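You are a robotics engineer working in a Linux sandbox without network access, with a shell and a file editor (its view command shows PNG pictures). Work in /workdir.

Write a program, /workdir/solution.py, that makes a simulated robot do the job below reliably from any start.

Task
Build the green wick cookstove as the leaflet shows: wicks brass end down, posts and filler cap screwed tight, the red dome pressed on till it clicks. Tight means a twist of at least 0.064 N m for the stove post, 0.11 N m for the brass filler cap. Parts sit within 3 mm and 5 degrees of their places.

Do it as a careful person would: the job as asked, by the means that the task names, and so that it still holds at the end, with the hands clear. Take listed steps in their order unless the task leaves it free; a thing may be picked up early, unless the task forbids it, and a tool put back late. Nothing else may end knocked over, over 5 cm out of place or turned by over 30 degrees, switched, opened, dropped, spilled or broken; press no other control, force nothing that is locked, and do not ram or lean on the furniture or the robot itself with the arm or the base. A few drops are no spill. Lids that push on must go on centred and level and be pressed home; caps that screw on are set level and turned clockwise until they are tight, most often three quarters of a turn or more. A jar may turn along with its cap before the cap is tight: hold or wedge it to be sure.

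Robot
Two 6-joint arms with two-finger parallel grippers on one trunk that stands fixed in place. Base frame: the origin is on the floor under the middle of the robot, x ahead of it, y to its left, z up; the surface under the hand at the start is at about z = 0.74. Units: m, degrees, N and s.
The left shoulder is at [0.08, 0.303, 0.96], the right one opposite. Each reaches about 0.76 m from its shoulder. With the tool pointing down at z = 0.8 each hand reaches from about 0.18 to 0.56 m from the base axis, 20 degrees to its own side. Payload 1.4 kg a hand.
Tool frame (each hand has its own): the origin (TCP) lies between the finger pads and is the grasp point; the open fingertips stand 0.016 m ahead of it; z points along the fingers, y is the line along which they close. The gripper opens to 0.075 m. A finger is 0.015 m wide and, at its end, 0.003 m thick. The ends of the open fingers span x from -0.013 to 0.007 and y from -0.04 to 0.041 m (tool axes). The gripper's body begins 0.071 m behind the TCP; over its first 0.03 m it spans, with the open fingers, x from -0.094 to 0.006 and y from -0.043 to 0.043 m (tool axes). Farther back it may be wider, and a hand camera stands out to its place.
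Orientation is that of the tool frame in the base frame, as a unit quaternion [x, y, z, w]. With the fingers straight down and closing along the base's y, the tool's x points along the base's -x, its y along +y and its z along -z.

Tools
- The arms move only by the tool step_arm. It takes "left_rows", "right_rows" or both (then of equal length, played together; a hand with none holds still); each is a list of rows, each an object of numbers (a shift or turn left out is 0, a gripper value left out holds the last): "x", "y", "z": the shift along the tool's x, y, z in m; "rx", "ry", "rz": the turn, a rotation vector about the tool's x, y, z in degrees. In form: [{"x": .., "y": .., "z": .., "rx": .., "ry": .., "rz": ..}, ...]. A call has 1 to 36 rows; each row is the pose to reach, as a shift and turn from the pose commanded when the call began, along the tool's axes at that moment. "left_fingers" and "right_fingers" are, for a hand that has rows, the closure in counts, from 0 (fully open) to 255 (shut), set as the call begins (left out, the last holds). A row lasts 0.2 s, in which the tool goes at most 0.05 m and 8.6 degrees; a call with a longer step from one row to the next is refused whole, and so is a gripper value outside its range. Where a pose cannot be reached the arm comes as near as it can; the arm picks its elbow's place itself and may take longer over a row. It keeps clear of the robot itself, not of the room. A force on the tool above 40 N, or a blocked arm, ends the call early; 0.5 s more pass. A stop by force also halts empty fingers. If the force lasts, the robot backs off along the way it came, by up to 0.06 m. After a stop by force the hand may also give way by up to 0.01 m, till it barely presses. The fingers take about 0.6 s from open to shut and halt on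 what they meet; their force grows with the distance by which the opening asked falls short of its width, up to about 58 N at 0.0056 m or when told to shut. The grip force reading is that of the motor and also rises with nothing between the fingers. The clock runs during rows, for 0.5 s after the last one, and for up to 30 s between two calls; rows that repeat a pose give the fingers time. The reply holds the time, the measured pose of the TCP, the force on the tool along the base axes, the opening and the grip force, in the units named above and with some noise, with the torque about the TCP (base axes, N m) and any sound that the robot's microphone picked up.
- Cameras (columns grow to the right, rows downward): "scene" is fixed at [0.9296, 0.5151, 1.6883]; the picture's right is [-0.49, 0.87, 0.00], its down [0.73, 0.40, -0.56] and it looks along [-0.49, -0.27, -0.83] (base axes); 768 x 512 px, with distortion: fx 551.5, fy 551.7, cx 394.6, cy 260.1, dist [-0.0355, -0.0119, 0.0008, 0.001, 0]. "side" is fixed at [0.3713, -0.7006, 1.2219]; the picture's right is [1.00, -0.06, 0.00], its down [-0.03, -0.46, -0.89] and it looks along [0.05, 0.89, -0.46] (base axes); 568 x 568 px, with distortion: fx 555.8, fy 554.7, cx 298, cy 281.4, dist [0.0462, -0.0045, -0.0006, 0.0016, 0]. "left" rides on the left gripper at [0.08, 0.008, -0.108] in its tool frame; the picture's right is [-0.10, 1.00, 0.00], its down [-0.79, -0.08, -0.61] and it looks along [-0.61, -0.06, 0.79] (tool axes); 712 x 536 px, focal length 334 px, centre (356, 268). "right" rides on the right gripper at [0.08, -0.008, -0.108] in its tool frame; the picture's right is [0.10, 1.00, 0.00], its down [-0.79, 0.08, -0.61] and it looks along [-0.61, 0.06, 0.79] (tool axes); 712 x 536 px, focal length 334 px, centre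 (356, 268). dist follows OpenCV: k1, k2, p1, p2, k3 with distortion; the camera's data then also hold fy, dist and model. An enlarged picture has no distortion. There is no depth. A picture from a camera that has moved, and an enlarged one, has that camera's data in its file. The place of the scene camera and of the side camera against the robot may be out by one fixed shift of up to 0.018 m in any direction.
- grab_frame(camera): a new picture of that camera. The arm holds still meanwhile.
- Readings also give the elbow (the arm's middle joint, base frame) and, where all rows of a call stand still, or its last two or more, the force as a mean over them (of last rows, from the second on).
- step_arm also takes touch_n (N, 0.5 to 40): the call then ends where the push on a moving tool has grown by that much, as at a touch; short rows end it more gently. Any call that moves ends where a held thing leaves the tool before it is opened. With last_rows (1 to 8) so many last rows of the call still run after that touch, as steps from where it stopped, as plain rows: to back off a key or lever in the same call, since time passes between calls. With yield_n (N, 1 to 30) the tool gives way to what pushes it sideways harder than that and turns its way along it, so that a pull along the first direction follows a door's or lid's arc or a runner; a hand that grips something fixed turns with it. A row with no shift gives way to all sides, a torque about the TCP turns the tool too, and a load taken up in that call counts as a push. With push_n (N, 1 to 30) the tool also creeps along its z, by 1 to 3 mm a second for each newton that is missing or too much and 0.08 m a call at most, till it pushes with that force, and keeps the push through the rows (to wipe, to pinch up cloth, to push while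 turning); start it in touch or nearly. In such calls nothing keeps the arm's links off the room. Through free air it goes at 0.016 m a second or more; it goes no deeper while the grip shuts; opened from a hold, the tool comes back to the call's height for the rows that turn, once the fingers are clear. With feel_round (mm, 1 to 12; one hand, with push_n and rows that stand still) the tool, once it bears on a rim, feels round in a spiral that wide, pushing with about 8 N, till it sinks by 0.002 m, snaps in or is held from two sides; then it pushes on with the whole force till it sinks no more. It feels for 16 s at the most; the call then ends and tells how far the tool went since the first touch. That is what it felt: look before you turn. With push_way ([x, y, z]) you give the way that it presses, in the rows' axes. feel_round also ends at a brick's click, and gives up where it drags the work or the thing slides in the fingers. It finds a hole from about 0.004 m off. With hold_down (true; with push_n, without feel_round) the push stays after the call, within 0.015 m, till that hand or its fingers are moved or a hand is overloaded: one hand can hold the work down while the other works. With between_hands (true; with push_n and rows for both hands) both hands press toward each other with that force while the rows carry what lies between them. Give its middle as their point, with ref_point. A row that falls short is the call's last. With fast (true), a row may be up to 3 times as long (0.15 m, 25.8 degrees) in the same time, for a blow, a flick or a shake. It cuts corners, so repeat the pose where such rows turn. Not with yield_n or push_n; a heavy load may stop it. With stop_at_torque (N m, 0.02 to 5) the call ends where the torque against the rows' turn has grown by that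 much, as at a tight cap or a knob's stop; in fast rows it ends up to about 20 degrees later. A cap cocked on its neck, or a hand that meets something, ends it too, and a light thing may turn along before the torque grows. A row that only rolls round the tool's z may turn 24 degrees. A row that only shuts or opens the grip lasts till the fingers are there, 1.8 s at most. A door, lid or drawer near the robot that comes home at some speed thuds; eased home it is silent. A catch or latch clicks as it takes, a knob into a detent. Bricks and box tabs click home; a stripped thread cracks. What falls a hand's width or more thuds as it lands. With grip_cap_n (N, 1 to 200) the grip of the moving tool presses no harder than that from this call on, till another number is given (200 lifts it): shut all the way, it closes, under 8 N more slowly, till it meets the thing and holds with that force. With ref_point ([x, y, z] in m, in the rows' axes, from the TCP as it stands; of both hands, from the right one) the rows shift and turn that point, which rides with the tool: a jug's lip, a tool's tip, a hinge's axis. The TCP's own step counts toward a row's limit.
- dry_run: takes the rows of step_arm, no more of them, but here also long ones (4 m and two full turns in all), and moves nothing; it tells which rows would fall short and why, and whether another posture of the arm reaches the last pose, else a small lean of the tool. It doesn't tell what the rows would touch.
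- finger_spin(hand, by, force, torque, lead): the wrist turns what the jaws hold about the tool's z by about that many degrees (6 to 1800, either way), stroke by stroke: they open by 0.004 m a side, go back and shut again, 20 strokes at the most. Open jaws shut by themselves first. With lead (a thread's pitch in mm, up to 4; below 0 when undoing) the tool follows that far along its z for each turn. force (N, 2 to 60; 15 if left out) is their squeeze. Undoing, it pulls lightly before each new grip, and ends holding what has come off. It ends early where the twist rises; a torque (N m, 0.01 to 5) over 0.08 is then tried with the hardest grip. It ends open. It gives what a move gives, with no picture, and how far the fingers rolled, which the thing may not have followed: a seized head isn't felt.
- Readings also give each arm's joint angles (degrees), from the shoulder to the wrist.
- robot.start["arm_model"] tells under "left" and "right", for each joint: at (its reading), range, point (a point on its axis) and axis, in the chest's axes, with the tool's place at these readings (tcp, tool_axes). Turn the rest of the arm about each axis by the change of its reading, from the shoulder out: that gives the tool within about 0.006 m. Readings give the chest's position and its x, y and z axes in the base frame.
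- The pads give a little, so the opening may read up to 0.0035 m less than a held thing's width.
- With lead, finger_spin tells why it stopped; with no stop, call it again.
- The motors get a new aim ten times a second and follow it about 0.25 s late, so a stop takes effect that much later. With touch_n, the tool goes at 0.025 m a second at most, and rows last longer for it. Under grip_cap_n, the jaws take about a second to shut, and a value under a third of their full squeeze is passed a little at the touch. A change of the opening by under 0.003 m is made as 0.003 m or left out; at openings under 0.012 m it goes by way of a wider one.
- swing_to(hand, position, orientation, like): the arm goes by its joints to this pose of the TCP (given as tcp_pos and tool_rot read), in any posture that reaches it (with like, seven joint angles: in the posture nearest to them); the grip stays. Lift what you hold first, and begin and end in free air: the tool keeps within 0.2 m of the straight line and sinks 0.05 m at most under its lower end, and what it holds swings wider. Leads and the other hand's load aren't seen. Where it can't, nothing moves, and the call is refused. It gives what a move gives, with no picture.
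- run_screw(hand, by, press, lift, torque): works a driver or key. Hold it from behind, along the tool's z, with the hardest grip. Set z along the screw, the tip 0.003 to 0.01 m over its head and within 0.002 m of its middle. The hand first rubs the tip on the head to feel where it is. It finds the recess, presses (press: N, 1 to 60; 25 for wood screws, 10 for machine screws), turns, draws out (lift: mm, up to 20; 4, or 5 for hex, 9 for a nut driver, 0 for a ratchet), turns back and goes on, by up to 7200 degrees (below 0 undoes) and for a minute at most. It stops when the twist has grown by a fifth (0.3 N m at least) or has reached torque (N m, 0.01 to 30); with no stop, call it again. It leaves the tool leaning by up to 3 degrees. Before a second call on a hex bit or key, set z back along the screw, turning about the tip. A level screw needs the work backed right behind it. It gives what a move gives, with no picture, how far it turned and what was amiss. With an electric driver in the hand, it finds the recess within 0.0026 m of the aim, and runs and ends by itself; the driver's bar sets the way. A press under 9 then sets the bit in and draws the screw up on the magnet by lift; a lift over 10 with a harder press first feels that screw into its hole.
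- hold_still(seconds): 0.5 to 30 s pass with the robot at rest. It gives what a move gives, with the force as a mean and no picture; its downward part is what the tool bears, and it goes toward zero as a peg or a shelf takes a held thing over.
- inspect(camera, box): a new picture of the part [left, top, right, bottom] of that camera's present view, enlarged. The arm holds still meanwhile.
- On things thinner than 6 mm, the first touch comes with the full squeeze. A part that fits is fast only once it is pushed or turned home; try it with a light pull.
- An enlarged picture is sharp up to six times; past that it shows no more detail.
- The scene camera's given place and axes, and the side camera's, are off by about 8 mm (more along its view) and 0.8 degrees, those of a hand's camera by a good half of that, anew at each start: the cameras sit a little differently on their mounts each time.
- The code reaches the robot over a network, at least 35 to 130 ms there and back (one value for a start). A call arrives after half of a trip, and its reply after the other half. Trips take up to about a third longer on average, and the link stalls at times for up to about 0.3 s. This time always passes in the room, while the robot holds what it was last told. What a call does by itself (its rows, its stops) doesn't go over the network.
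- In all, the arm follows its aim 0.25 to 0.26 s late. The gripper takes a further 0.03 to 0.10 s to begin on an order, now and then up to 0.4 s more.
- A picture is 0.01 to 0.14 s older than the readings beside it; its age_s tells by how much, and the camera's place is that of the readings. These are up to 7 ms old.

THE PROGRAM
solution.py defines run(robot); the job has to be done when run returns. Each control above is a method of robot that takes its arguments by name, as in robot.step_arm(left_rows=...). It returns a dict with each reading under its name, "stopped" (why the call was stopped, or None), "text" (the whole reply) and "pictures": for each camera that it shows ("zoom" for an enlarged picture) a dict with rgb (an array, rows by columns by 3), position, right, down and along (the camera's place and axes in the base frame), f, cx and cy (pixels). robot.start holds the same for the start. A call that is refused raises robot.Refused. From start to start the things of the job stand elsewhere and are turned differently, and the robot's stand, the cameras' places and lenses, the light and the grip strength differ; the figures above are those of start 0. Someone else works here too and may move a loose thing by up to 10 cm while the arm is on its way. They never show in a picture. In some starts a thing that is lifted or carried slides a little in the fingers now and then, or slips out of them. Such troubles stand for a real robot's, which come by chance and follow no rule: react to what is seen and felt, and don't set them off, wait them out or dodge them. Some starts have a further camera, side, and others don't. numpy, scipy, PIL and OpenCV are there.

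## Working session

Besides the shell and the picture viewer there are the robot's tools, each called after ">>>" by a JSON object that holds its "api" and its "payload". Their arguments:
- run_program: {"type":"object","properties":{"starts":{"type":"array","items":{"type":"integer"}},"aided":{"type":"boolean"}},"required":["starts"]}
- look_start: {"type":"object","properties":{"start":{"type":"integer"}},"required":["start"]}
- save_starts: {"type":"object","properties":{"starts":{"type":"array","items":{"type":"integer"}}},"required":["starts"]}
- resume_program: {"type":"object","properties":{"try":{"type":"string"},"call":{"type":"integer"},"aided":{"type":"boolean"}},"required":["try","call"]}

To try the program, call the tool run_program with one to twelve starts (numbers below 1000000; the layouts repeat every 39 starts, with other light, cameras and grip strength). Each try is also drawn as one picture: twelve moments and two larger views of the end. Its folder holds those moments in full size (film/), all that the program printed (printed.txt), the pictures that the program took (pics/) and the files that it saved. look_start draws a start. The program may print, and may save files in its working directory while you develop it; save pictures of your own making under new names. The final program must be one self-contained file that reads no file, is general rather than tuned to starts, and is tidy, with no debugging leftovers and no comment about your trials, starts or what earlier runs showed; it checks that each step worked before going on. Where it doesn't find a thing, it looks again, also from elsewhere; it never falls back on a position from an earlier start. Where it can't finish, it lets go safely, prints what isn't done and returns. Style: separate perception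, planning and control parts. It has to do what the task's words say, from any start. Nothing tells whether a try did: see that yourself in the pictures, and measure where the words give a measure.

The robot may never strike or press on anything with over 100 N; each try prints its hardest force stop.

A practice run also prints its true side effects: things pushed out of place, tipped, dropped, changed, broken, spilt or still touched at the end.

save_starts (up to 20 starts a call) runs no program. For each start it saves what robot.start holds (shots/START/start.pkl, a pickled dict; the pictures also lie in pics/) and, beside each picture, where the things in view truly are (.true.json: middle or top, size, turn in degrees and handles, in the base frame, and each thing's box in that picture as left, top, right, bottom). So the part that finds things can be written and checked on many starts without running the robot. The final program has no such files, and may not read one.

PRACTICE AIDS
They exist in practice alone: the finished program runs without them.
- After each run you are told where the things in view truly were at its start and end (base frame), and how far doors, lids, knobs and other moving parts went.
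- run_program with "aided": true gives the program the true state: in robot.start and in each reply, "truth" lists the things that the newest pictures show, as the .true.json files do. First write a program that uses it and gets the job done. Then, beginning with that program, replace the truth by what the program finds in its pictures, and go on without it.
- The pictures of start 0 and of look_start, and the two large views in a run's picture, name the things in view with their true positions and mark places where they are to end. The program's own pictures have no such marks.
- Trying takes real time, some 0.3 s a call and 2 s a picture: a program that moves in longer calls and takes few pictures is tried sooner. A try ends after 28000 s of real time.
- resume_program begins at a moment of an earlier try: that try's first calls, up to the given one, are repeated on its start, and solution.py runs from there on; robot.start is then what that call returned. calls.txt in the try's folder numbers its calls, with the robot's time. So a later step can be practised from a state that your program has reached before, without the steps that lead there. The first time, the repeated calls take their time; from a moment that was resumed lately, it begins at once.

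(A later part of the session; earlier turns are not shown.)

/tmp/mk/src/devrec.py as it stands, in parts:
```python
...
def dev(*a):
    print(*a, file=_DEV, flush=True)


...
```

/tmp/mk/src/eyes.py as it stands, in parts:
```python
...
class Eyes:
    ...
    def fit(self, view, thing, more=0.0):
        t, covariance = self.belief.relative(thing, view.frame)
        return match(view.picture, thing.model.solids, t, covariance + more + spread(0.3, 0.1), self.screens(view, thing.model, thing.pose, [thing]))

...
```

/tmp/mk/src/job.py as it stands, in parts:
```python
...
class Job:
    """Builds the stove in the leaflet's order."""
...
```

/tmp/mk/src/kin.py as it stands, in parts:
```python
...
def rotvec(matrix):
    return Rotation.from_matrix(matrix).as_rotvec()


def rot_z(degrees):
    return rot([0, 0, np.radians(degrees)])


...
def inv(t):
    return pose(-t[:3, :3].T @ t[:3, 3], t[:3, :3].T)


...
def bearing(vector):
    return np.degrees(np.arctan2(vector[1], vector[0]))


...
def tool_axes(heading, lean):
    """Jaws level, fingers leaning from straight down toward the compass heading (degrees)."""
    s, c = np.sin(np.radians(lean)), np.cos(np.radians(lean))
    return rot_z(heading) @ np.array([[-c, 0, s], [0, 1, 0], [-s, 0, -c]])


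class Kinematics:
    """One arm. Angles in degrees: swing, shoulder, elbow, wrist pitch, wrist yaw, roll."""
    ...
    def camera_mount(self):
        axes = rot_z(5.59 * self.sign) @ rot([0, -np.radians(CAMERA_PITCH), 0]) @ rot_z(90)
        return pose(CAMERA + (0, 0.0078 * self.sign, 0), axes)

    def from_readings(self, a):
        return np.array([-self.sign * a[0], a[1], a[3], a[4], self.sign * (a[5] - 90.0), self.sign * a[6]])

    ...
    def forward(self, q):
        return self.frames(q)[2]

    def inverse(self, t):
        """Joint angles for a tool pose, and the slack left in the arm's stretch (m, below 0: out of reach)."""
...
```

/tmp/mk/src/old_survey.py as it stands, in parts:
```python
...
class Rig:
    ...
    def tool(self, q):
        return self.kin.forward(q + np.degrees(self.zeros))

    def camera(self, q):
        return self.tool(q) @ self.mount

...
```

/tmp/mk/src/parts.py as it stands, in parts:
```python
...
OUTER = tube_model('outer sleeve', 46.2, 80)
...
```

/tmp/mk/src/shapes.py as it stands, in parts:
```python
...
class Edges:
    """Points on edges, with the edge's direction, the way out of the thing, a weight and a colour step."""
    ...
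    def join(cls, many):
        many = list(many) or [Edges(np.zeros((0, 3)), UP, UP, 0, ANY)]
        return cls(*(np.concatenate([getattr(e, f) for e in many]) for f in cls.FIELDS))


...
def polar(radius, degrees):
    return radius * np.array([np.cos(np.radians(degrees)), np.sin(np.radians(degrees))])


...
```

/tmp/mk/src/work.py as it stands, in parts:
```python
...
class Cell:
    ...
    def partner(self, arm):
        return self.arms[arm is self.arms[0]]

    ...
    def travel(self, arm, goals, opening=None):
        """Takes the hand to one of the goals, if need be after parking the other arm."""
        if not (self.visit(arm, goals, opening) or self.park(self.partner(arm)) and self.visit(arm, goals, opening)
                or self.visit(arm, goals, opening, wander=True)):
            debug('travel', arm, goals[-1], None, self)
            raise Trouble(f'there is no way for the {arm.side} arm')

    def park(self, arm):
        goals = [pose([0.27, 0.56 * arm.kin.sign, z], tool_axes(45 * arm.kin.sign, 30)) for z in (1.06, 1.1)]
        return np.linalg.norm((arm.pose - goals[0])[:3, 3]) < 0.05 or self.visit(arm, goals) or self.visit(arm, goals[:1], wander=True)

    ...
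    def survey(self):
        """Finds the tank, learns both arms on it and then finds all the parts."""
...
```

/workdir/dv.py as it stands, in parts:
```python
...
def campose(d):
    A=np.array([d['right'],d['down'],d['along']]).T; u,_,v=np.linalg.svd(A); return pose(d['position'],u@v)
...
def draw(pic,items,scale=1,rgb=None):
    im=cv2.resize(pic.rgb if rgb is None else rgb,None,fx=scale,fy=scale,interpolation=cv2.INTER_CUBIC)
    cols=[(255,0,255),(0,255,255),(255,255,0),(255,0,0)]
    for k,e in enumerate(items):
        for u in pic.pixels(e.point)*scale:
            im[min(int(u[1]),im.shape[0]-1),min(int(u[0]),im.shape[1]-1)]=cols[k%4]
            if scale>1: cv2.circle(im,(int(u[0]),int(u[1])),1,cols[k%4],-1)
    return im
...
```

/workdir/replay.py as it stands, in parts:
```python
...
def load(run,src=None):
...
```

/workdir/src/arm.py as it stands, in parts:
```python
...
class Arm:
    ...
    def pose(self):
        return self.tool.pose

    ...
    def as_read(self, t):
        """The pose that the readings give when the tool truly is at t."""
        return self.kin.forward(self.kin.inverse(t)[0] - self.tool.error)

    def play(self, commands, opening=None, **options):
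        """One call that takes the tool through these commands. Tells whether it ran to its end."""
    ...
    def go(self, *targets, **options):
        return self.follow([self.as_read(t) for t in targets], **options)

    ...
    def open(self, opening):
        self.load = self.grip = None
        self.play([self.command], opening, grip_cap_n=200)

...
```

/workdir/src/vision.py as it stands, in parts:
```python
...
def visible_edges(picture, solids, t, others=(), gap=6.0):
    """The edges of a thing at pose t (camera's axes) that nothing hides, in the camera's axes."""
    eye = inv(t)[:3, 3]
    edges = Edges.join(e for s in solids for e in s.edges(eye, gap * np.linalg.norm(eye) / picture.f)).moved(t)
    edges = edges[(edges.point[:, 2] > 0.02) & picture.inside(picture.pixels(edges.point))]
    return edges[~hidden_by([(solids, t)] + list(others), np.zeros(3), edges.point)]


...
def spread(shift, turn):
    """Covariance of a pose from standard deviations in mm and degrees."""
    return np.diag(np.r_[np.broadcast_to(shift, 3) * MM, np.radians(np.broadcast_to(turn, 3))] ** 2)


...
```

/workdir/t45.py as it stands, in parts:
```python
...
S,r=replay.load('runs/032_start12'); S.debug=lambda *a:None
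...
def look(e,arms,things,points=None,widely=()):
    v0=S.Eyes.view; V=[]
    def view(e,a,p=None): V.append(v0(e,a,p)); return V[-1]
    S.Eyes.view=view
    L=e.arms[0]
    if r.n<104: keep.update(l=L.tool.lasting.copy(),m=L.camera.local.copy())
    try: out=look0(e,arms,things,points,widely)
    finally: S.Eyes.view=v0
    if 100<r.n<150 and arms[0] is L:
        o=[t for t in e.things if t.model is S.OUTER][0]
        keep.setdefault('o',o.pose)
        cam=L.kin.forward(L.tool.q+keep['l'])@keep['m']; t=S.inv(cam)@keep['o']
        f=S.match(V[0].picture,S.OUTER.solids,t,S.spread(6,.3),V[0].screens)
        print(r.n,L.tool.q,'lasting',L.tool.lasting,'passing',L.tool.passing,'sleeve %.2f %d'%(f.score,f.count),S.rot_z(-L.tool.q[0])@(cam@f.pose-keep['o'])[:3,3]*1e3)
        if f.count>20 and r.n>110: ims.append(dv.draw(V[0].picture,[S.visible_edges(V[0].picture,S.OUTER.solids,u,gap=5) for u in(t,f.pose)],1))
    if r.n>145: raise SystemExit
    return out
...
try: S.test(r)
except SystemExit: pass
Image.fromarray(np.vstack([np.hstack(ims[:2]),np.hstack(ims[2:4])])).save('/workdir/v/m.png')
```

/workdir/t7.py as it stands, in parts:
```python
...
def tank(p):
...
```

```bash
cd /workdir && python - <<'E'
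s=open('t45.py').read()
s=s.replace("if f.count>20 and r.n>110: ims.append(dv.draw(V[0].picture,[S.visible_edges(V[0].picture,S.OUTER.solids,u,gap=5) for u in(t,f.pose)],1))",
"if r.n>110: ims.append(dv.draw(V[0].picture,[S.Edges.join([S.visible_edges(V[0].picture,o.model.solids,S.inv(cam)@o.pose,gap=3) for o in e.things if o.model in (S.OUTER,S.RING,S.INNER,S.SHIELD,S.WICK_BLOCK)])],1))")
s=s.replace("if r.n>145","if r.n>157").replace("100<r.n<150","100<r.n<158").replace("np.hstack(ims[2:4])","np.hstack(ims[-2:])")
open('t45.py','w').write(s)
E
python t45.py | cut -c1-60
```

```text
106 [-19.8529  38.2265  61.8283  44.1943   3.3123   6.1316] 
109 [-65.3687  19.1703  94.8671  20.9212  14.5385  17.413 ] 
112 [-60.7119  41.0577  69.2076  22.6026  10.9651  14.4214] 
118 [-60.5558  40.4562  69.8474  22.6422  11.13    14.5616] 
123 [-21.6467  58.3542  25.5734  46.5157   1.2667   3.0887] 
129 [-22.2043  58.4367  33.1657  39.7309   0.8664   3.6557] 
137 [-22.0371  55.0084  43.2261  32.1155   0.8678   3.5986] 
144 [-21.9779  53.7598  45.7267  31.1108   0.7356   3.4148] 
152 [-22.029   58.7738  26.9638  45.5724   0.83     3.6055] 
156 [-21.6648  43.9001  45.9101  52.0219  -1.7955   0.4771] Traceback (most recent call last):
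  File "/workdir/runs/032_start12/solution.py", line 2010, in persist
    return action()
  File "/workdir/runs/032_start12/solution.py", line 2017, in <lambda>
    self.persist(part, lambda: self.place(self.holder(part) or self.pick(part, seat), seat))
                               ~~~~~~~~~~^^^^^^^^^^^^^^^^^^^^^^^^^^^^^^^^^^^^^^^^^^^^^^^^^^
  File "/workdir/runs/032_start12/solution.py", line 1990, in place
    self.check(arm, part, seat, height)
    ~~~~~~~~~~^^^^^^^^^^^^^^^^^^^^^^^^^
  File "/workdir/runs/032_start12/solution.py", line 1974, in check
    raise Unseen(part)
sol.Unseen: the post is not where it should be

During handling of the above exception, another exception occurred:

Traceback (most recent call last):
  File "/workdir/t45.py", line 24, in <module>
    try: S.test(r)
         ~~~~~~^^^
  File "/workdir/runs/032_start12/solution.py", line 2304, in test
    job.run()
    ~~~~~~~^^
  File "/workdir/runs/032_start12/solution.py", line 2177, in run
    self.assemble()
    ~~~~~~~~~~~~~^^
  File "/workdir/runs/032_start12/solution.py", line 2147, in assemble
    self.fitter.fit(part, seat)
    ~~~~~~~~~~~~~~~^^^^^^^^^^^^
  File "/workdir/runs/032_start12/solution.py", line 2065, in fit
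    self.move(part, seat)
    ~~~~~~~~~^^^^^^^^^^^^
  File "/workdir/runs/032_start12/solution.py", line 2017, in move
    self.persist(part, lambda: self.place(self.holder(part) or self.pick(part, seat), seat))
    ~~~~~~~~~~~~^^^^^^^^^^^^^^^^^^^^^^^^^^^^^^^^^^^^^^^^^^^^^^^^^^^^^^^^^^^^^^^^^^^^^^^^^^^^
  File "/workdir/runs/032_start12/solution.py", line 2014, in persist
    self.recover(part, trouble)
    ~~~~~~~~~~~~^^^^^^^^^^^^^^^
  File "/workdir/runs/032_start12/solution.py", line 2004, in recover
    self.cell.find_again(trouble.thing)
    ~~~~~~~~~~~~~~~~~~~~^^^^^^^^^^^^^^^
  File "/workdir/runs/032_start12/solution.py", line 1752, in find_again
    place = self.hunt(thing.model, [last] + sorted(self.LOOKOUTS, key=lambda spot: np.linalg.norm(spot - last)),
  File "/workdir/runs/032_start12/solution.py", line 1744, in hunt
    place = self.eyes.search([self.eyes.view(arm)], model, spot[:2] - 0.22, spot[:2] + 0.22, **options)
  File "/workdir/runs/032_start12/solution.py", line 1606, in search
    offers = sorted(((likeness, t, view) for view in views for likeness, t in propose(view, MARKS[model], low, high)
  File "/workdir/runs/032_start12/solution.py", line 1606, in <genexpr>
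    offers = sorted(((likeness, t, view) for view in views for likeness, t in propose(view, MARKS[model], low, high)
                                                                                            ~~~~~^^^^^^^
KeyError: <sol.Model object at 0x7f7192311490>
```

View /workdir/v/m.png

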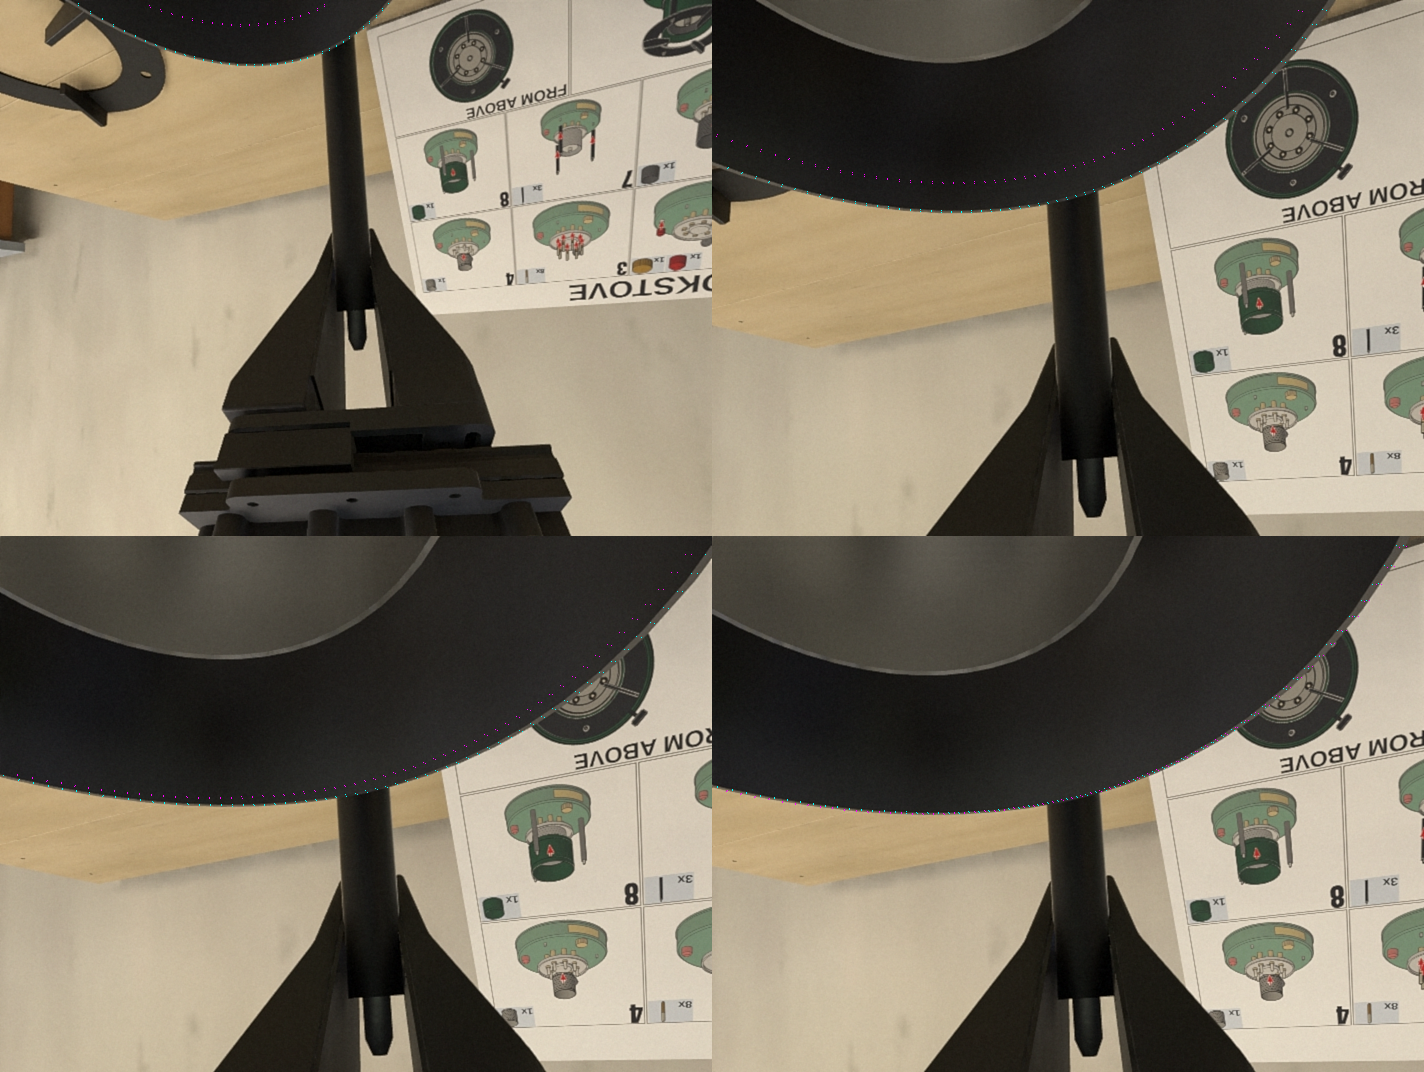

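```bash
cd /workdir && sed -i 's/except SystemExit: pass/except BaseException: pass/' t45.py && python t45.py | cut -c1-50,130-
```

```text
106 [-19.8529  38.2265  61.8283  44.1943   3.3123 .0573  0.1096 -0.0281 -0.1553 -0.268  -0.2458] sleeve 0.70 456 [ 0.236   0.1848 -1.066 ]
109 [-65.3687  19.1703  94.8671  20.9212  14.5385 .      0.0593  0.0544  0.4389 -0.075  -0.1916] sleeve 0.00 0 [0. 0. 0.]
112 [-60.7119  41.0577  69.2076  22.6026  10.9651 .07    0.2029  0.0096  0.2784  0.0146 -0.1491] sleeve 0.00 0 [-0.  0.  0.]
118 [-60.5558  40.4562  69.8474  22.6422  11.13   .0376  0.1663 -0.0077  0.1158  0.0133 -0.1413] sleeve 0.00 0 [-0.  0.  0.]
123 [-21.6467  58.3542  25.5734  46.5157   1.2667 .1457  0.1456  0.2383  0.6919  0.1801 -0.0873] sleeve 0.81 61 [13.1431 -0.2464  2.1579]
129 [-22.2043  58.4367  33.1657  39.7309   0.8664 .0425  0.1259  0.0523  0.3208  0.1886 -0.0959] sleeve 0.76 121 [ 6.3012 -0.5951  1.8618]
137 [-22.0371  55.0084  43.2261  32.1155   0.8678 .1534  0.1337 -0.0883 -0.0376  0.17   -0.09  ] sleeve 0.79 124 [0.7922 1.6042 1.018 ]
144 [-21.9779  53.7598  45.7267  31.1108   0.7356 .063   0.1444 -0.078  -0.0705  0.1941 -0.093 ] sleeve 0.80 128 [-0.0794  0.5355 -0.166 ]
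152 [-22.029   58.7738  26.9638  45.5724   0.83   .0259  0.1128 -0.0366 -0.0388  0.1714 -0.0806] sleeve 0.77 91 [7.2722 0.3245 3.5691]
156 [-21.6648  43.9001  45.9101  52.0219  -1.7955 .3625  0.1195 -0.016  -0.2617 -0.0818 -0.1117] sleeve 0.61 256 [-0.1668  1.1632  0.9683]
```

View /workdir/v/m.png

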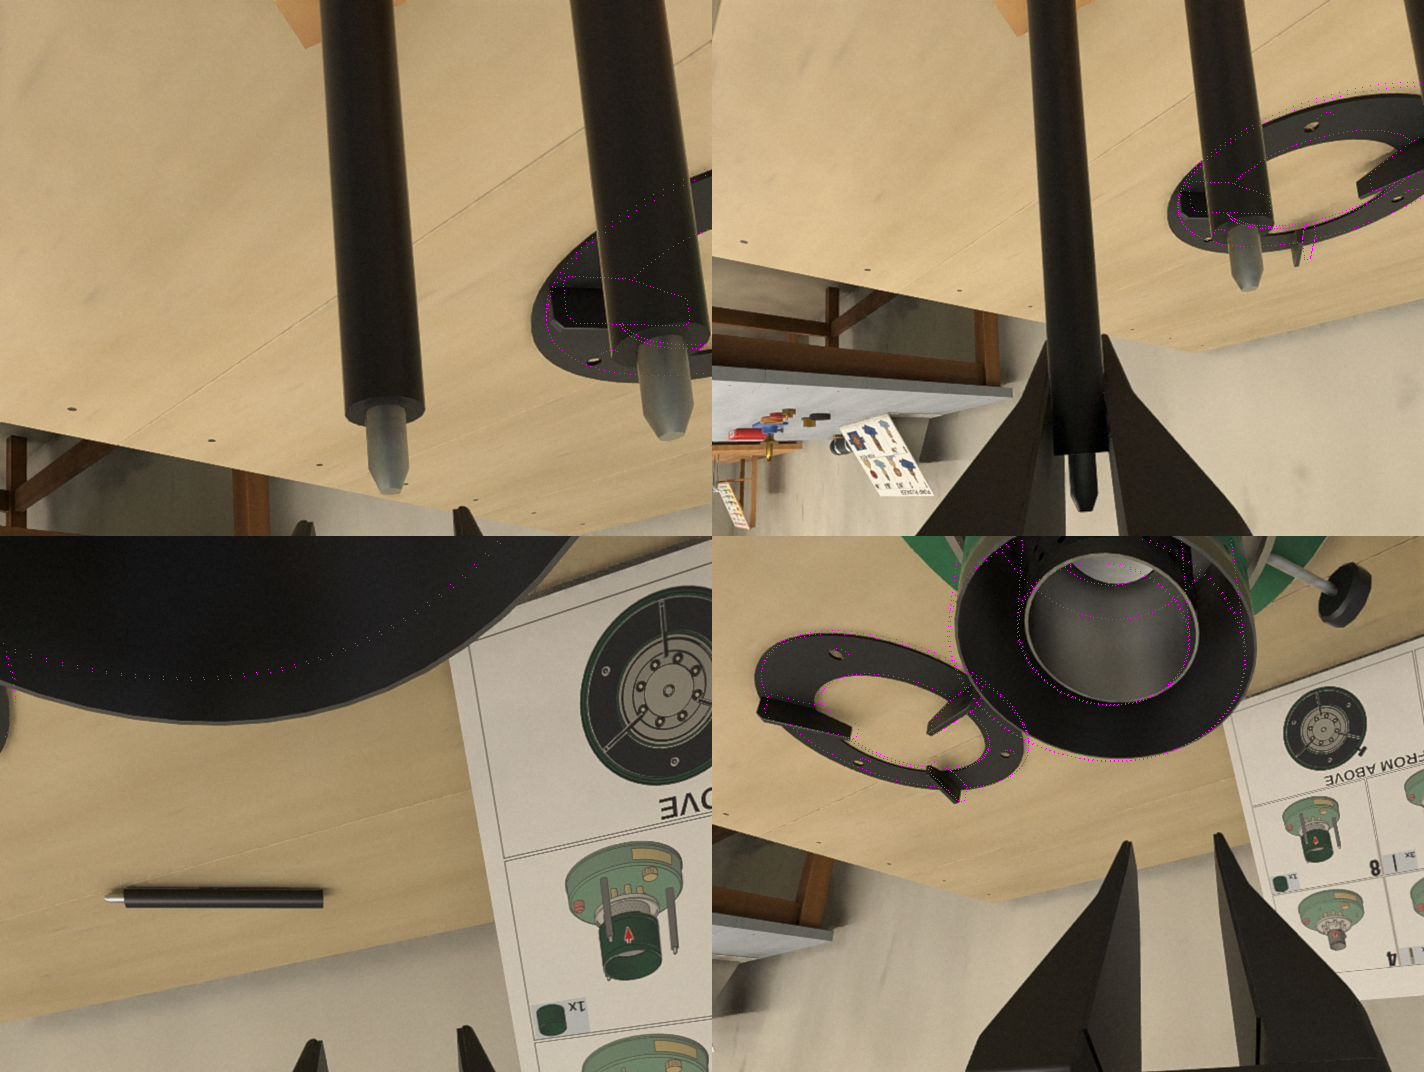

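```bash
cd /workdir && cat > t46.py <<'E'
from dv import *
from parts import *
np.set_printoptions(precision=1,suppress=True,linewidth=200)
log=[l for l in pickle.load(open('runs/032_start12/log.pkl','rb')) if l[0]!='note']
K=Kinematics('left'); last=np.array([-0.1154,0.7997,-0.5848,3.7961,1.6675,-0.05]); t=None
for n in range(112,150):
    nm,kw,r,p=log[n-1]
    if nm=='step_arm': q=K.from_readings(r['left_joint angles']); t=pose(r['left_tcp_pos'],K.forward(q)[:3,:3])
    elif kw['camera']=='left': t=campose(list(p.values())[0])@inv(K.camera_mount())
    q=K.inverse(t)[0]; T=K.forward(q+last)
    for o in r.get('truth',[]):
        if 'post' in o['name'] and 'block' not in o['name'] and np.linalg.norm(np.array(o['centre'])-T[:3,3])<.07:
            print(n,nm,q[1:4],np.array(o['centre'])*1e3,'tilt',o['tilt'],'rel',rot_z(-q[0])@(o['centre']-T[:3,3])*1e3,'toolpitch',q[1:4].sum())
E
python t46.py
```

```text
(no output)
```

```bash
cd /workdir && python - <<'E'
import pickle
log=[l for l in pickle.load(open('runs/032_start12/log.pkl','rb')) if l[0]!='note']
for n in (118,122,123,128,129): print(n,[(o['name'],o['centre']) for o in log[n-1][2].get('truth',[]) if 'post' in o['name']], list(log[n-1][2])[:4])
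E
ls runs | grep 02[56]; cat src/exp21.py | head -30; cat src/exp19.py
```

```text
118 [('stove post', [0.404, -0.103, 0.826]), ('stove post', [0.387, -0.145, 0.826])] ['stopped', 'text', '1.46 times; it has an f, cx and cy of its own', 'truth']
122 [('stove post', [0.404, -0.103, 0.826]), ('stove post', [0.387, -0.145, 0.826])] ['stopped', 'text', 'taken', 'truth']
123 [('stove post', [0.404, -0.103, 0.826]), ('stove post', [0.387, -0.145, 0.826])] ['stopped', 'text', '1.55 times; it has an f, cx and cy of its own', 'truth']
128 [('stove post', [0.404, -0.103, 0.826]), ('stove post', [0.387, -0.145, 0.826])] ['stopped', 'text', '1.48 times; it has an f, cx and cy of its own', 'truth']
129 [('stove post', [0.404, -0.103, 0.826]), ('stove post', [0.387, -0.145, 0.826])] ['stopped', 'text', '2.63 times; it has an f, cx and cy of its own', 'truth']
025_start30
025_start33
026_start30
026_start33
def test(robot):
    job = Job(robot)
    cell, fit = job.cell, job.fitter
    cell.survey()
    job.layout = Layout(cell.eyes.things)
    job.arrange()
    debug('checkpoint', 'arranged', job)
    for model, offs in ((POST, [(2.5, 0), (0, 2.5), (-2, -2), (3.5, -1)]), (CAP, [(2.5, 0), (-2, 2)]), (SHIELD, [(2.5, 0), (0, 2.5), (-2.5, 0), (0, -2.5)])):
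        try:
            part, seat = job.next_pair(model)
            job.fetch(part, seat)
            arm = fit.pick(part, seat)
            turn = fit.line_up(arm, seat)
            for off in offs:
                wrong = Seat(seat.parent, inv(seat.parent.pose) @ pose(np.r_[off, 0] * MM) @ seat.pose, *(np.array([seat.rest, seat.depth, seat.rise, seat.play]) / MM))
                near = seat.depth + 0.007
                dev('--- offset', model.name, off)
                for height in np.r_[np.arange(near + 0.005, seat.miss(part.pose)[1] - 0.004, 0.03)[::-1], near]:
                    fit.lower(arm, wrong, turn, max(MM, seat.miss(part.pose)[1] - height))
                fit.belief.loosen(part, leeway(part) / 9)
                fit.sight(arm, part, seat, near=True)
                fit.lower(arm, wrong, turn, seat.miss(part.pose)[1] - seat.depth - 0.002)
                debug('rel', 'before', arm, seat)
                t0 = REC.log[-1][2]['clock']
                arm.play([arm.command] * 3, push_n=4, feel_round=5, push_way=[float(v) for v in -arm.pose[2, :3]])
                dev('felt for', REC.log[-1][2]['clock'] - t0, 'cmd-read', offset(arm.read, arm.command) * U)
                debug('rel', 'after', arm, seat)
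                arm.command = arm.read
                arm.play([arm.command] * 3)
                debug('rel', 'still', arm, seat)
def test(robot):
    job = Job(robot); cell = job.cell
    cell.survey()
    for arm in cell.arms[::-1]:
        cell.park(cell.partner(arm))
        for lean, z, slack in ((15, 0.98, 0.004), (22, 0.96, 0.007), (30, 0.92, 0.004), (15, 0.98, 0.002)):
            toward = bearing(cell.tank.pose[:3, 3] - arm.kin.base)
            at = lambda d: pose([*(arm.kin.base[:2] + polar(d, toward)), z], tool_axes(toward, lean))
            d = max(d for d in np.arange(0.3, 0.7, 0.001) if arm.kin.inverse(arm.as_read(at(d)))[1] > slack and arm.kin.inverse(at(d))[1] > 0.0005)
            cell.travel(arm, at(d - 0.12))
            arm.go(at(d))
            dev('POSE', arm.side, lean, z, slack, arm.tool.q)
            for k in range(3):
                if k == 2: arm.play([arm.command] * 3)
                view = cell.eyes.view(arm)
                debug('observe', cell.tank, view, cell.eyes.fit(view, cell.tank, spread(8, 2)))
                dev('    q', arm.tool.q)
```

```bash
cd /workdir && for r in 026_start30 026_start33; do awk '/POSE/{p=1} p' runs/$r/dev.txt | cut -c1-130 | paste -sd' ' | sed 's/POSE/\nPOSE/g; s/obs tank f334 score//g; s/  */ /g' | cut -c1-520; grep -a "obs tank" runs/$r/dev.txt | sed -n '1p;5p'; done
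```

```text
POSE right 15 0.98 0.004 [41.58 49.63 31.81 81.46 -0.69 -1.58] [32 29 124] 0.84 n570 [-2.81 1.11 3.06 0.23 0.33 0.13] q [41.54 49.77 31.29 81.68 -0.68 -1.58] [33 29 125] 0.83 n569 [-1.37 -0.86 0.38 -0.08 0.07 0.2 ] q [41.57 50.84 28.89 83.16 -0.68 -1.57] [35 29 128] 0.83 n567 [-1.59 -0.66 -0.1 -0.07 0.1 0.2 ] q [41.58 50.86 28.84 83.17 -0.68 -1.57] 
POSE right 22 0.96 0.007 [41.84 50.29 36.34 69.16 -0.82 -1.74] [38 30 133] 0.85 n567 [-1.91 -0.47 0.09 -0.07 0.07 0.07] q [41.8 50.42 36.07 69.31 -0.77 -1.66] [39 30 135] 0.85 n567 [-2.05 -0.3 0.2 -0.04 0.11 0.04] q [41.8 50.41 36.06 69.31 -0.77 -1.66] [41 30 138] 0.84 n567 [-2.01 -0.3 0.22 -0.03 0.11 0.05] q [41.8 50.4 36.07 69.3 -0.77 -1.66] 
POSE right 30 0.92 0.004 [41.57 59.16 30.99 57.55 -0.68 -1.47] [44 30 144] 0.86 n439 [-2.95 3.6 4.77 0.39 0.46 -0.28] q [41.56 59.31 30.64 57.94 -0.69 -1.5 ] [45 31 145] 0.86 n397 [-1.32 1.37 0.86 -0.04 0.12 -0.28] q [41.56 59.26 30.55 57.84 -0.67 -1.52] [47 31 148] 0.87 n396 [-1.39 1.31 0.91 -0.04 0.13 -0.28] q [41.56 59.24 30.55 57.83 -0.67 -1.52] 
POSE right 15 0.98 0.002 [41.71 52.04 26.49 83.47 -0.6 -1.61] [50 31 154] 0.84 n575 [-3.81 4.34 5.12 0.56 0.52 -0.02] q [41.66 53.08 25.07 84.72 -0.57 -1.58] [51 31 155] 0.83 n573 [-3.6 3.42 3.69 0.46 0.45 0.04] q [41.69 53.17 24.73 85. -0.54 -1.61] [53 32 158] 0.83 n571 [-1.25 0.66 0.36 0.02 0.13 -0.01] q [41.68 53.22 24.56 85.06 -0.54 -1.61] 
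POSE left 15 0.98 0.004 [-30.89 49.92 30.47 80.21 0.8 4.29] [57 32 170] 0.87 n523 [ 8.23 14.39 11.83 1.87 -1.07 0.1 ] q [-30.86 50. 30.32 80.23 0.8 4.26] [58 32 172] 0.86 n537 [10.32 17.93 14.86 2.6 -1.47 0.12] q [-30.88 50.43 30.05 80.82 0.82 4.29] [60 33 176] 0.87 n463 [1.18 2.69 1.16 0. 0.07 0.11] q [-30.88 50.4 29.86 80.93 0.82 4.28] 
POSE left 22 0.96 0.007 [-30.97 50.98 33.75 68.97 0.99 4.37] [63 33 180] 0.87 n321 [ 9.08 13.39 10.79 1.76 -1.06 0.12] q [-30.95 50.98 33.86 68.88 0.97 4.4 ] [64 33 182] 0.87 n323 [ 7.61 11.34 8.27 1.49 -0.9 0.1 ] q [-30.93 51.24 33.81 69.43 0.96 4.37] [66 33 184] 0.87 n290 [ 2.62 2.18 1.65 0.07 -0.06 0.14] q [-30.97 51.11 34.4 69.38 0.95 4.39] 
POSE left 30 0.92 0.004 [-30.94 60.46 27.61 57.53 1.12 4.63] [69 34 189] 0.91 n109 [11.06 16.08 11.48 1.99 -1.2 0.31] q [-30.89 60.86 27. 57.79 1.03 4.5 ] [70 34 191] 0.33 n103 [ 22.86 23.88 -12.18 -3.61 0.73 -1.69] q [-30.85 60.63 27.23 57.36 1. 4.48] [72 34 193] 0.96 n45 [ 4.47 5.09 0.94 0.02 -0.14 0.22] q [-30.87 60.95 27.1 58.17 1.02 4.51] 
POSE left 15 0.98 0.002 [-30.78 51.34 27.95 81.11 0.79 4.18] [75 34 199] 0.85 n519 [ 9.47 14.74 12.59 1.93 -1.12 0.01] q [-30.76 51.53 27.61 81.26 0.8 4.15] [76 34 200] 0.87 n541 [13.32 21.52 18.08 3.19 -1.85 0.02] q [-30.76 51.6 28.01 81.15 0.82 4.16] [78 35 204] 0.87 n442 [ 2.63 2.87 1.19 -0.03 0.06 0.02] q [-30.8 51.81 27.44 81.34 0.81 4.18]
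[13 9 41] obs tank f334 score 0.81 n588 [ 2.7  -7.76 11.35  2.86 -2.03  0.05]
[22 10 69] obs tank f334 score 0.83 n579 [-7.76 15.27  7.57  1.29  1.11 -1.21]

POSE right 15 0.98 0.004 [38.77 48.41 34.76 84.63 1.11 2.83] [32 28 121] 0.80 n556 [ 8.2 -8.54 -9.44 -1.36 -0.99 -0.13] q [38.79 48.36 34.63 84.35 1.13 2.74] [33 28 122] 0.80 n567 [ 0.5 -0.02 0.13 -0.15 0.05 -0.1 ] q [38.83 48.3 34.86 84.11 1.12 2.71] [35 28 125] 0.79 n569 [ 0.03 0.56 0.87 -0.08 0.13 -0.12] q [38.81 48.29 35.09 84.1 1.13 2.73] 
POSE right 22 0.96 0.007 [38.93 54.69 28.31 78.21 1.29 2.67] [38 29 130] 0.81 n523 [ 11.67 -14.98 -16.91 -2.19 -1.74 -0.02] q [38.98 54.41 29.26 77.72 1.3 2.66] [39 29 132] 0.82 n525 [ 10.04 -13.39 -13.11 -1.97 -1.58 0.02] q [39. 54.4 28.84 77.83 1.31 2.66] [41 29 135] 0.81 n555 [-2.35 0.94 2.23 0.05 0.18 0.05] q [39. 54.29 29.29 77.42 1.31 2.66] 
POSE right 30 0.92 0.004 [38.9 60.9 29.03 63.27 1.4 2.6 ] [44 30 141] 0.84 n377 [ 12.3 -13.49 -16.43 -2.24 -1.86 -0.15] q [38.92 61.31 28.54 63.73 1.4 2.58] [45 30 142] 0.83 n364 [ 12.74 -13.95 -15.99 -2.42 -2.08 -0.17] q [38.95 61.33 28.25 63.71 1.37 2.57] [47 30 146] 0.82 n525 [-2.11 3.11 2.72 0.12 0.2 -0.12] q [38.94 61.27 28.62 63.48 1.39 2.59] 
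POSE right 15 0.98 0.002 [38.85 52.87 27.32 88.11 1.49 2.75] [50 30 152] 0.78 n555 [ 13.76 -15.76 -18. -2.33 -1.88 -0.08] q [38.86 53.53 26.47 88.69 1.56 2.73] [51 31 153] 0.79 n552 [ 15.06 -17.08 -17.34 -2.55 -2.07 -0.08] q [38.86 52.9 27.15 88.13 1.55 2.73] [53 31 156] 0.80 n569 [-1.04 1.29 1.79 -0.01 0.14 -0.05] q [38.88 53.3 26.32 88.28 1.56 2.73] 
POSE left 15 0.98 0.004 [-31. 54.08 23.52 85.19 0.2 -1.3 ] [57 31 168] 0.84 n541 [ 4.08 7.09 5.67 0.98 -0.64 -0.02] q [-31.01 53.39 25.19 84.68 0.21 -1.3 ] [58 32 170] 0.87 n516 [ 0.74 1.59 0.79 0.05 -0.09 -0.04] q [-31.01 53.36 24.99 84.74 0.23 -1.33] [60 32 174] 0.87 n516 [ 0.74 1.59 0.77 0.05 -0.09 -0.04] q [-31.01 53.34 25.04 84.71 0.23 -1.33] 
POSE left 22 0.96 0.007 [-30.81 53.8 30.06 72.44 0.3 -1.39] [63 32 179] 0.88 n369 [ 0.82 2.78 1.26 0.16 -0.2 0.1 ] q [-30.83 53.29 30.93 72. 0.34 -1.44] [64 32 180] 0.89 n361 [ 0.29 2.11 0.67 0.07 -0.12 0.13] q [-30.82 53.2 30.97 71.91 0.36 -1.43] [66 33 183] 0.88 n361 [ 0.28 2.02 0.7 0.05 -0.12 0.11] q [-30.82 53.18 31. 71.89 0.36 -1.42] 
POSE left 30 0.92 0.004 [-30.85 57.86 33.9 55.94 0.52 -1.26] [69 33 189] 0.87 n153 [ 1.97 1.83 0.36 0.04 -0.11 -0.1 ] q [-30.9 57.53 34.59 55.56 0.61 -1.32] [70 33 190] 0.88 n153 [ 1.99 1.93 0.46 0.07 -0.11 -0.08] q [-30.9 57.51 34.61 55.55 0.62 -1.31] [72 33 193] 0.87 n152 [ 1.95 1.89 0.53 0.07 -0.1 -0.04] q [-30.9 57.5 34.62 55.54 0.62 -1.31] 
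POSE left 15 0.98 0.002 [-30.99 51.18 29.28 82.34 0.5 -1.21] [75 34 199] 0.86 n519 [ 0.79 0.73 0.35 -0.01 -0.12 -0.06] q [-31.03 50.75 30.09 81.93 0.57 -1.27] [76 34 201] 0.86 n519 [ 0.69 0.88 0.41 0.01 -0.11 -0.02] q [-31.02 50.73 30.11 81.93 0.58 -1.27] [78 34 204] 0.88 n518 [ 0.78 0.85 0.42 0.01 -0.11 -0.04] q [-31.03 50.76 30.04 81.96 0.58 -1.26]
[13 9 37] obs tank f334 score 0.82 n575 [ 5.62  3.27  1.7   2.23 -0.   -0.  ]
[22 9 66] obs tank f334 score 0.80 n568 [ 8.02 -2.25 -9.15 -2.76 -1.64  2.92]
```

```bash
cd /workdir && cat > src/exp24.py <<'E'
def test(robot):
    job = Job(robot); cell = job.cell
    cell.survey()
    for arm in cell.arms[::-1]:
        cell.park(cell.partner(arm))
        dev('ERR', arm.side, arm.tool.lasting)
        for lean, z in ((22, 0.99),):
            toward = bearing(cell.tank.pose[:3, 3] - arm.kin.base)
            at = lambda d: pose([*(arm.kin.base[:2] + polar(d, toward)), z], tool_axes(toward, lean))
            far = lambda slack: max(d for d in np.arange(0.3, 0.7, 0.0005) if arm.kin.inverse(arm.as_read(at(d)))[1] > slack and arm.kin.inverse(at(d))[1] > 0.0003)
            cell.travel(arm, [at(far(0.06))])
            for slack in (0.04, 0.025, 0.016, 0.011, 0.007, 0.004, 0.002, 0.007, 0.016, 0.04, 0.003):
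                arm.go(at(far(slack)))
                for rows in (0, 4, 12) if slack in (0.007, 0.002, 0.003) else (4,):
                    if rows: arm.play([arm.command] * rows)
                    arm.rested = True
                    view = cell.eyes.view(arm)
                    f = cell.eyes.fit(view, cell.tank, spread(8, 2))
                    true = cell.tank.pose @ inv(f.pose) @ inv(arm.camera.local)
                    r = rot_z(-toward)
                    dev('slack %4.1f rows %2d' % (slack * 1e3, rows), 'cmd', arm.kin.inverse(arm.command)[0][1:4], 'read', arm.tool.q[1:4], 'true', arm.kin.inverse(true)[0][1:4], 'tcp err', r @ (true - arm.pose)[:3, 3] * 1e3,
                        r @ np.degrees(rotvec(true[:3, :3] @ arm.pose[:3, :3].T)), '%.2f' % f.score, f.count)
E
python build.py devrec exp0 exp24
```

```text
2320 solution.py
```

>>> {"api": "run_program", "payload": {"starts": [12,33], "aided": true}}

```text
start 12: the program ran to its end; ended at 166 s after 124 calls; force stops 0; side effects: none; picture: runs/033_start12/film.png
truly, at the start (base frame, m): green stove tank middle [0.561, 0.082, 0.792], turned -97.0 degrees; stove wick middle [0.463, 0.369, 0.783], turned -115.0 degrees; stove wick middle [0.448, 0.336, 0.783], turned -115.0 degrees; stove wick middle [0.432, 0.304, 0.783], turned -115.0 degrees; stove wick middle [0.417, 0.271, 0.783], turned -115.0 degrees; stove wick middle [0.499, 0.352, 0.783], turned -115.0 degrees; stove wick middle [0.484, 0.319, 0.783], turned -115.0 degrees; stove wick middle [0.469, 0.287, 0.783], turned -115.0 degrees; stove wick middle [0.453, 0.254, 0.783], turned -115.0 degrees; inner burner sleeve middle [0.44, 0.458, 0.772], turned -100.0 degrees; outer burner sleeve middle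 [0.616, 0.489, 0.78], turned 45.0 degrees; green heat shield middle [0.682, 0.321, 0.787], turned -124.0 degrees; flame spreader middle [0.38, 0.014, 0.754], turned 76.0 degrees; black pot ring middle [0.668, -0.223, 0.752], turned 65.0 degrees; stove post middle [0.404, -0.103, 0.826], turned -112.0 degrees; stove post middle [0.387, -0.145, 0.826], turned -112.0 degrees
truly, at the end (base frame, m): green stove tank middle [0.561, 0.082, 0.792], turned -97.0 degrees; stove wick middle [0.463, 0.369, 0.783], turned -115.0 degrees; stove wick middle [0.448, 0.336, 0.783], turned -115.0 degrees; stove wick middle [0.432, 0.304, 0.783], turned -115.0 degrees; stove wick middle [0.417, 0.271, 0.783], turned -115.0 degrees; stove wick middle [0.499, 0.352, 0.783], turned -115.0 degrees; stove wick middle [0.484, 0.319, 0.783], turned -115.0 degrees; stove wick middle [0.469, 0.287, 0.783], turned -115.0 degrees; stove wick middle [0.453, 0.254, 0.783], turned -115.0 degrees; inner burner sleeve middle [0.44, 0.458, 0.772], turned -100.0 degrees; outer burner sleeve middle [0.616, 0.489, 0.78], turned 45.0 degrees; green heat shield middle [0.682, 0.321, 0.787], turned -124.0 degrees; flame spreader middle [0.38, 0.014, 0.754], turned 76.0 degrees; black pot ring middle [0.668, -0.223, 0.752], turned 65.0 degrees; stove post middle [0.404, -0.103, 0.826], turned -112.0 degrees; stove post middle [0.387, -0.145, 0.826], turned -112.0 degrees

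start 33: the program ran to its end; ended at 172 s after 124 calls; force stops 0; side effects: none; picture: runs/033_start33/film.png
truly, at the start (base frame, m): green stove tank middle [0.481, 0.052, 0.792], turned -91.0 degrees; stove wick middle [0.343, 0.337, 0.783], turned -80.0 degrees; stove wick middle [0.349, 0.302, 0.783], turned -80.0 degrees; stove wick middle [0.356, 0.266, 0.783], turned -80.0 degrees; stove wick middle [0.362, 0.231, 0.783], turned -80.0 degrees; stove wick middle [0.383, 0.344, 0.783], turned -80.0 degrees; stove wick middle [0.389, 0.308, 0.783], turned -80.0 degrees; stove wick middle [0.395, 0.273, 0.783], turned -80.0 degrees; stove wick middle [0.401, 0.237, 0.783], turned -80.0 degrees; inner burner sleeve middle [0.357, 0.475, 0.772], turned -83.0 degrees; outer burner sleeve middle [0.585, 0.398, 0.78], turned -88.0 degrees; green heat shield middle [0.589, 0.257, 0.787], turned 77.0 degrees; flame spreader middle [0.299, 0.12, 0.754], turned -84.0 degrees; black pot ring middle [0.682, -0.213, 0.752], turned 177.0 degrees; stove post middle [0.336, -0.219, 0.826], turned -71.0 degrees; stove post middle [0.351, -0.261, 0.826], turned -71.0 degrees
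truly, at the end (base frame, m): green stove tank middle [0.481, 0.052, 0.792], turned -91.0 degrees; stove wick middle [0.343, 0.337, 0.783], turned -80.0 degrees; stove wick middle [0.349, 0.302, 0.783], turned -80.0 degrees; stove wick middle [0.356, 0.266, 0.783], turned -80.0 degrees; stove wick middle [0.362, 0.231, 0.783], turned -80.0 degrees; stove wick middle [0.383, 0.344, 0.783], turned -80.0 degrees; stove wick middle [0.389, 0.308, 0.783], turned -80.0 degrees; stove wick middle [0.395, 0.273, 0.783], turned -80.0 degrees; stove wick middle [0.401, 0.237, 0.783], turned -80.0 degrees; inner burner sleeve middle [0.357, 0.475, 0.772], turned -83.0 degrees; outer burner sleeve middle [0.585, 0.398, 0.78], turned -88.0 degrees; green heat shield middle [0.589, 0.257, 0.787], turned 77.0 degrees; flame spreader middle [0.299, 0.12, 0.754], turned -84.0 degrees; black pot ring middle [0.682, -0.213, 0.752], turned 177.0 degrees; stove post middle [0.336, -0.219, 0.826], turned -71.0 degrees; stove post middle [0.351, -0.261, 0.826], turned -71.0 degrees
```

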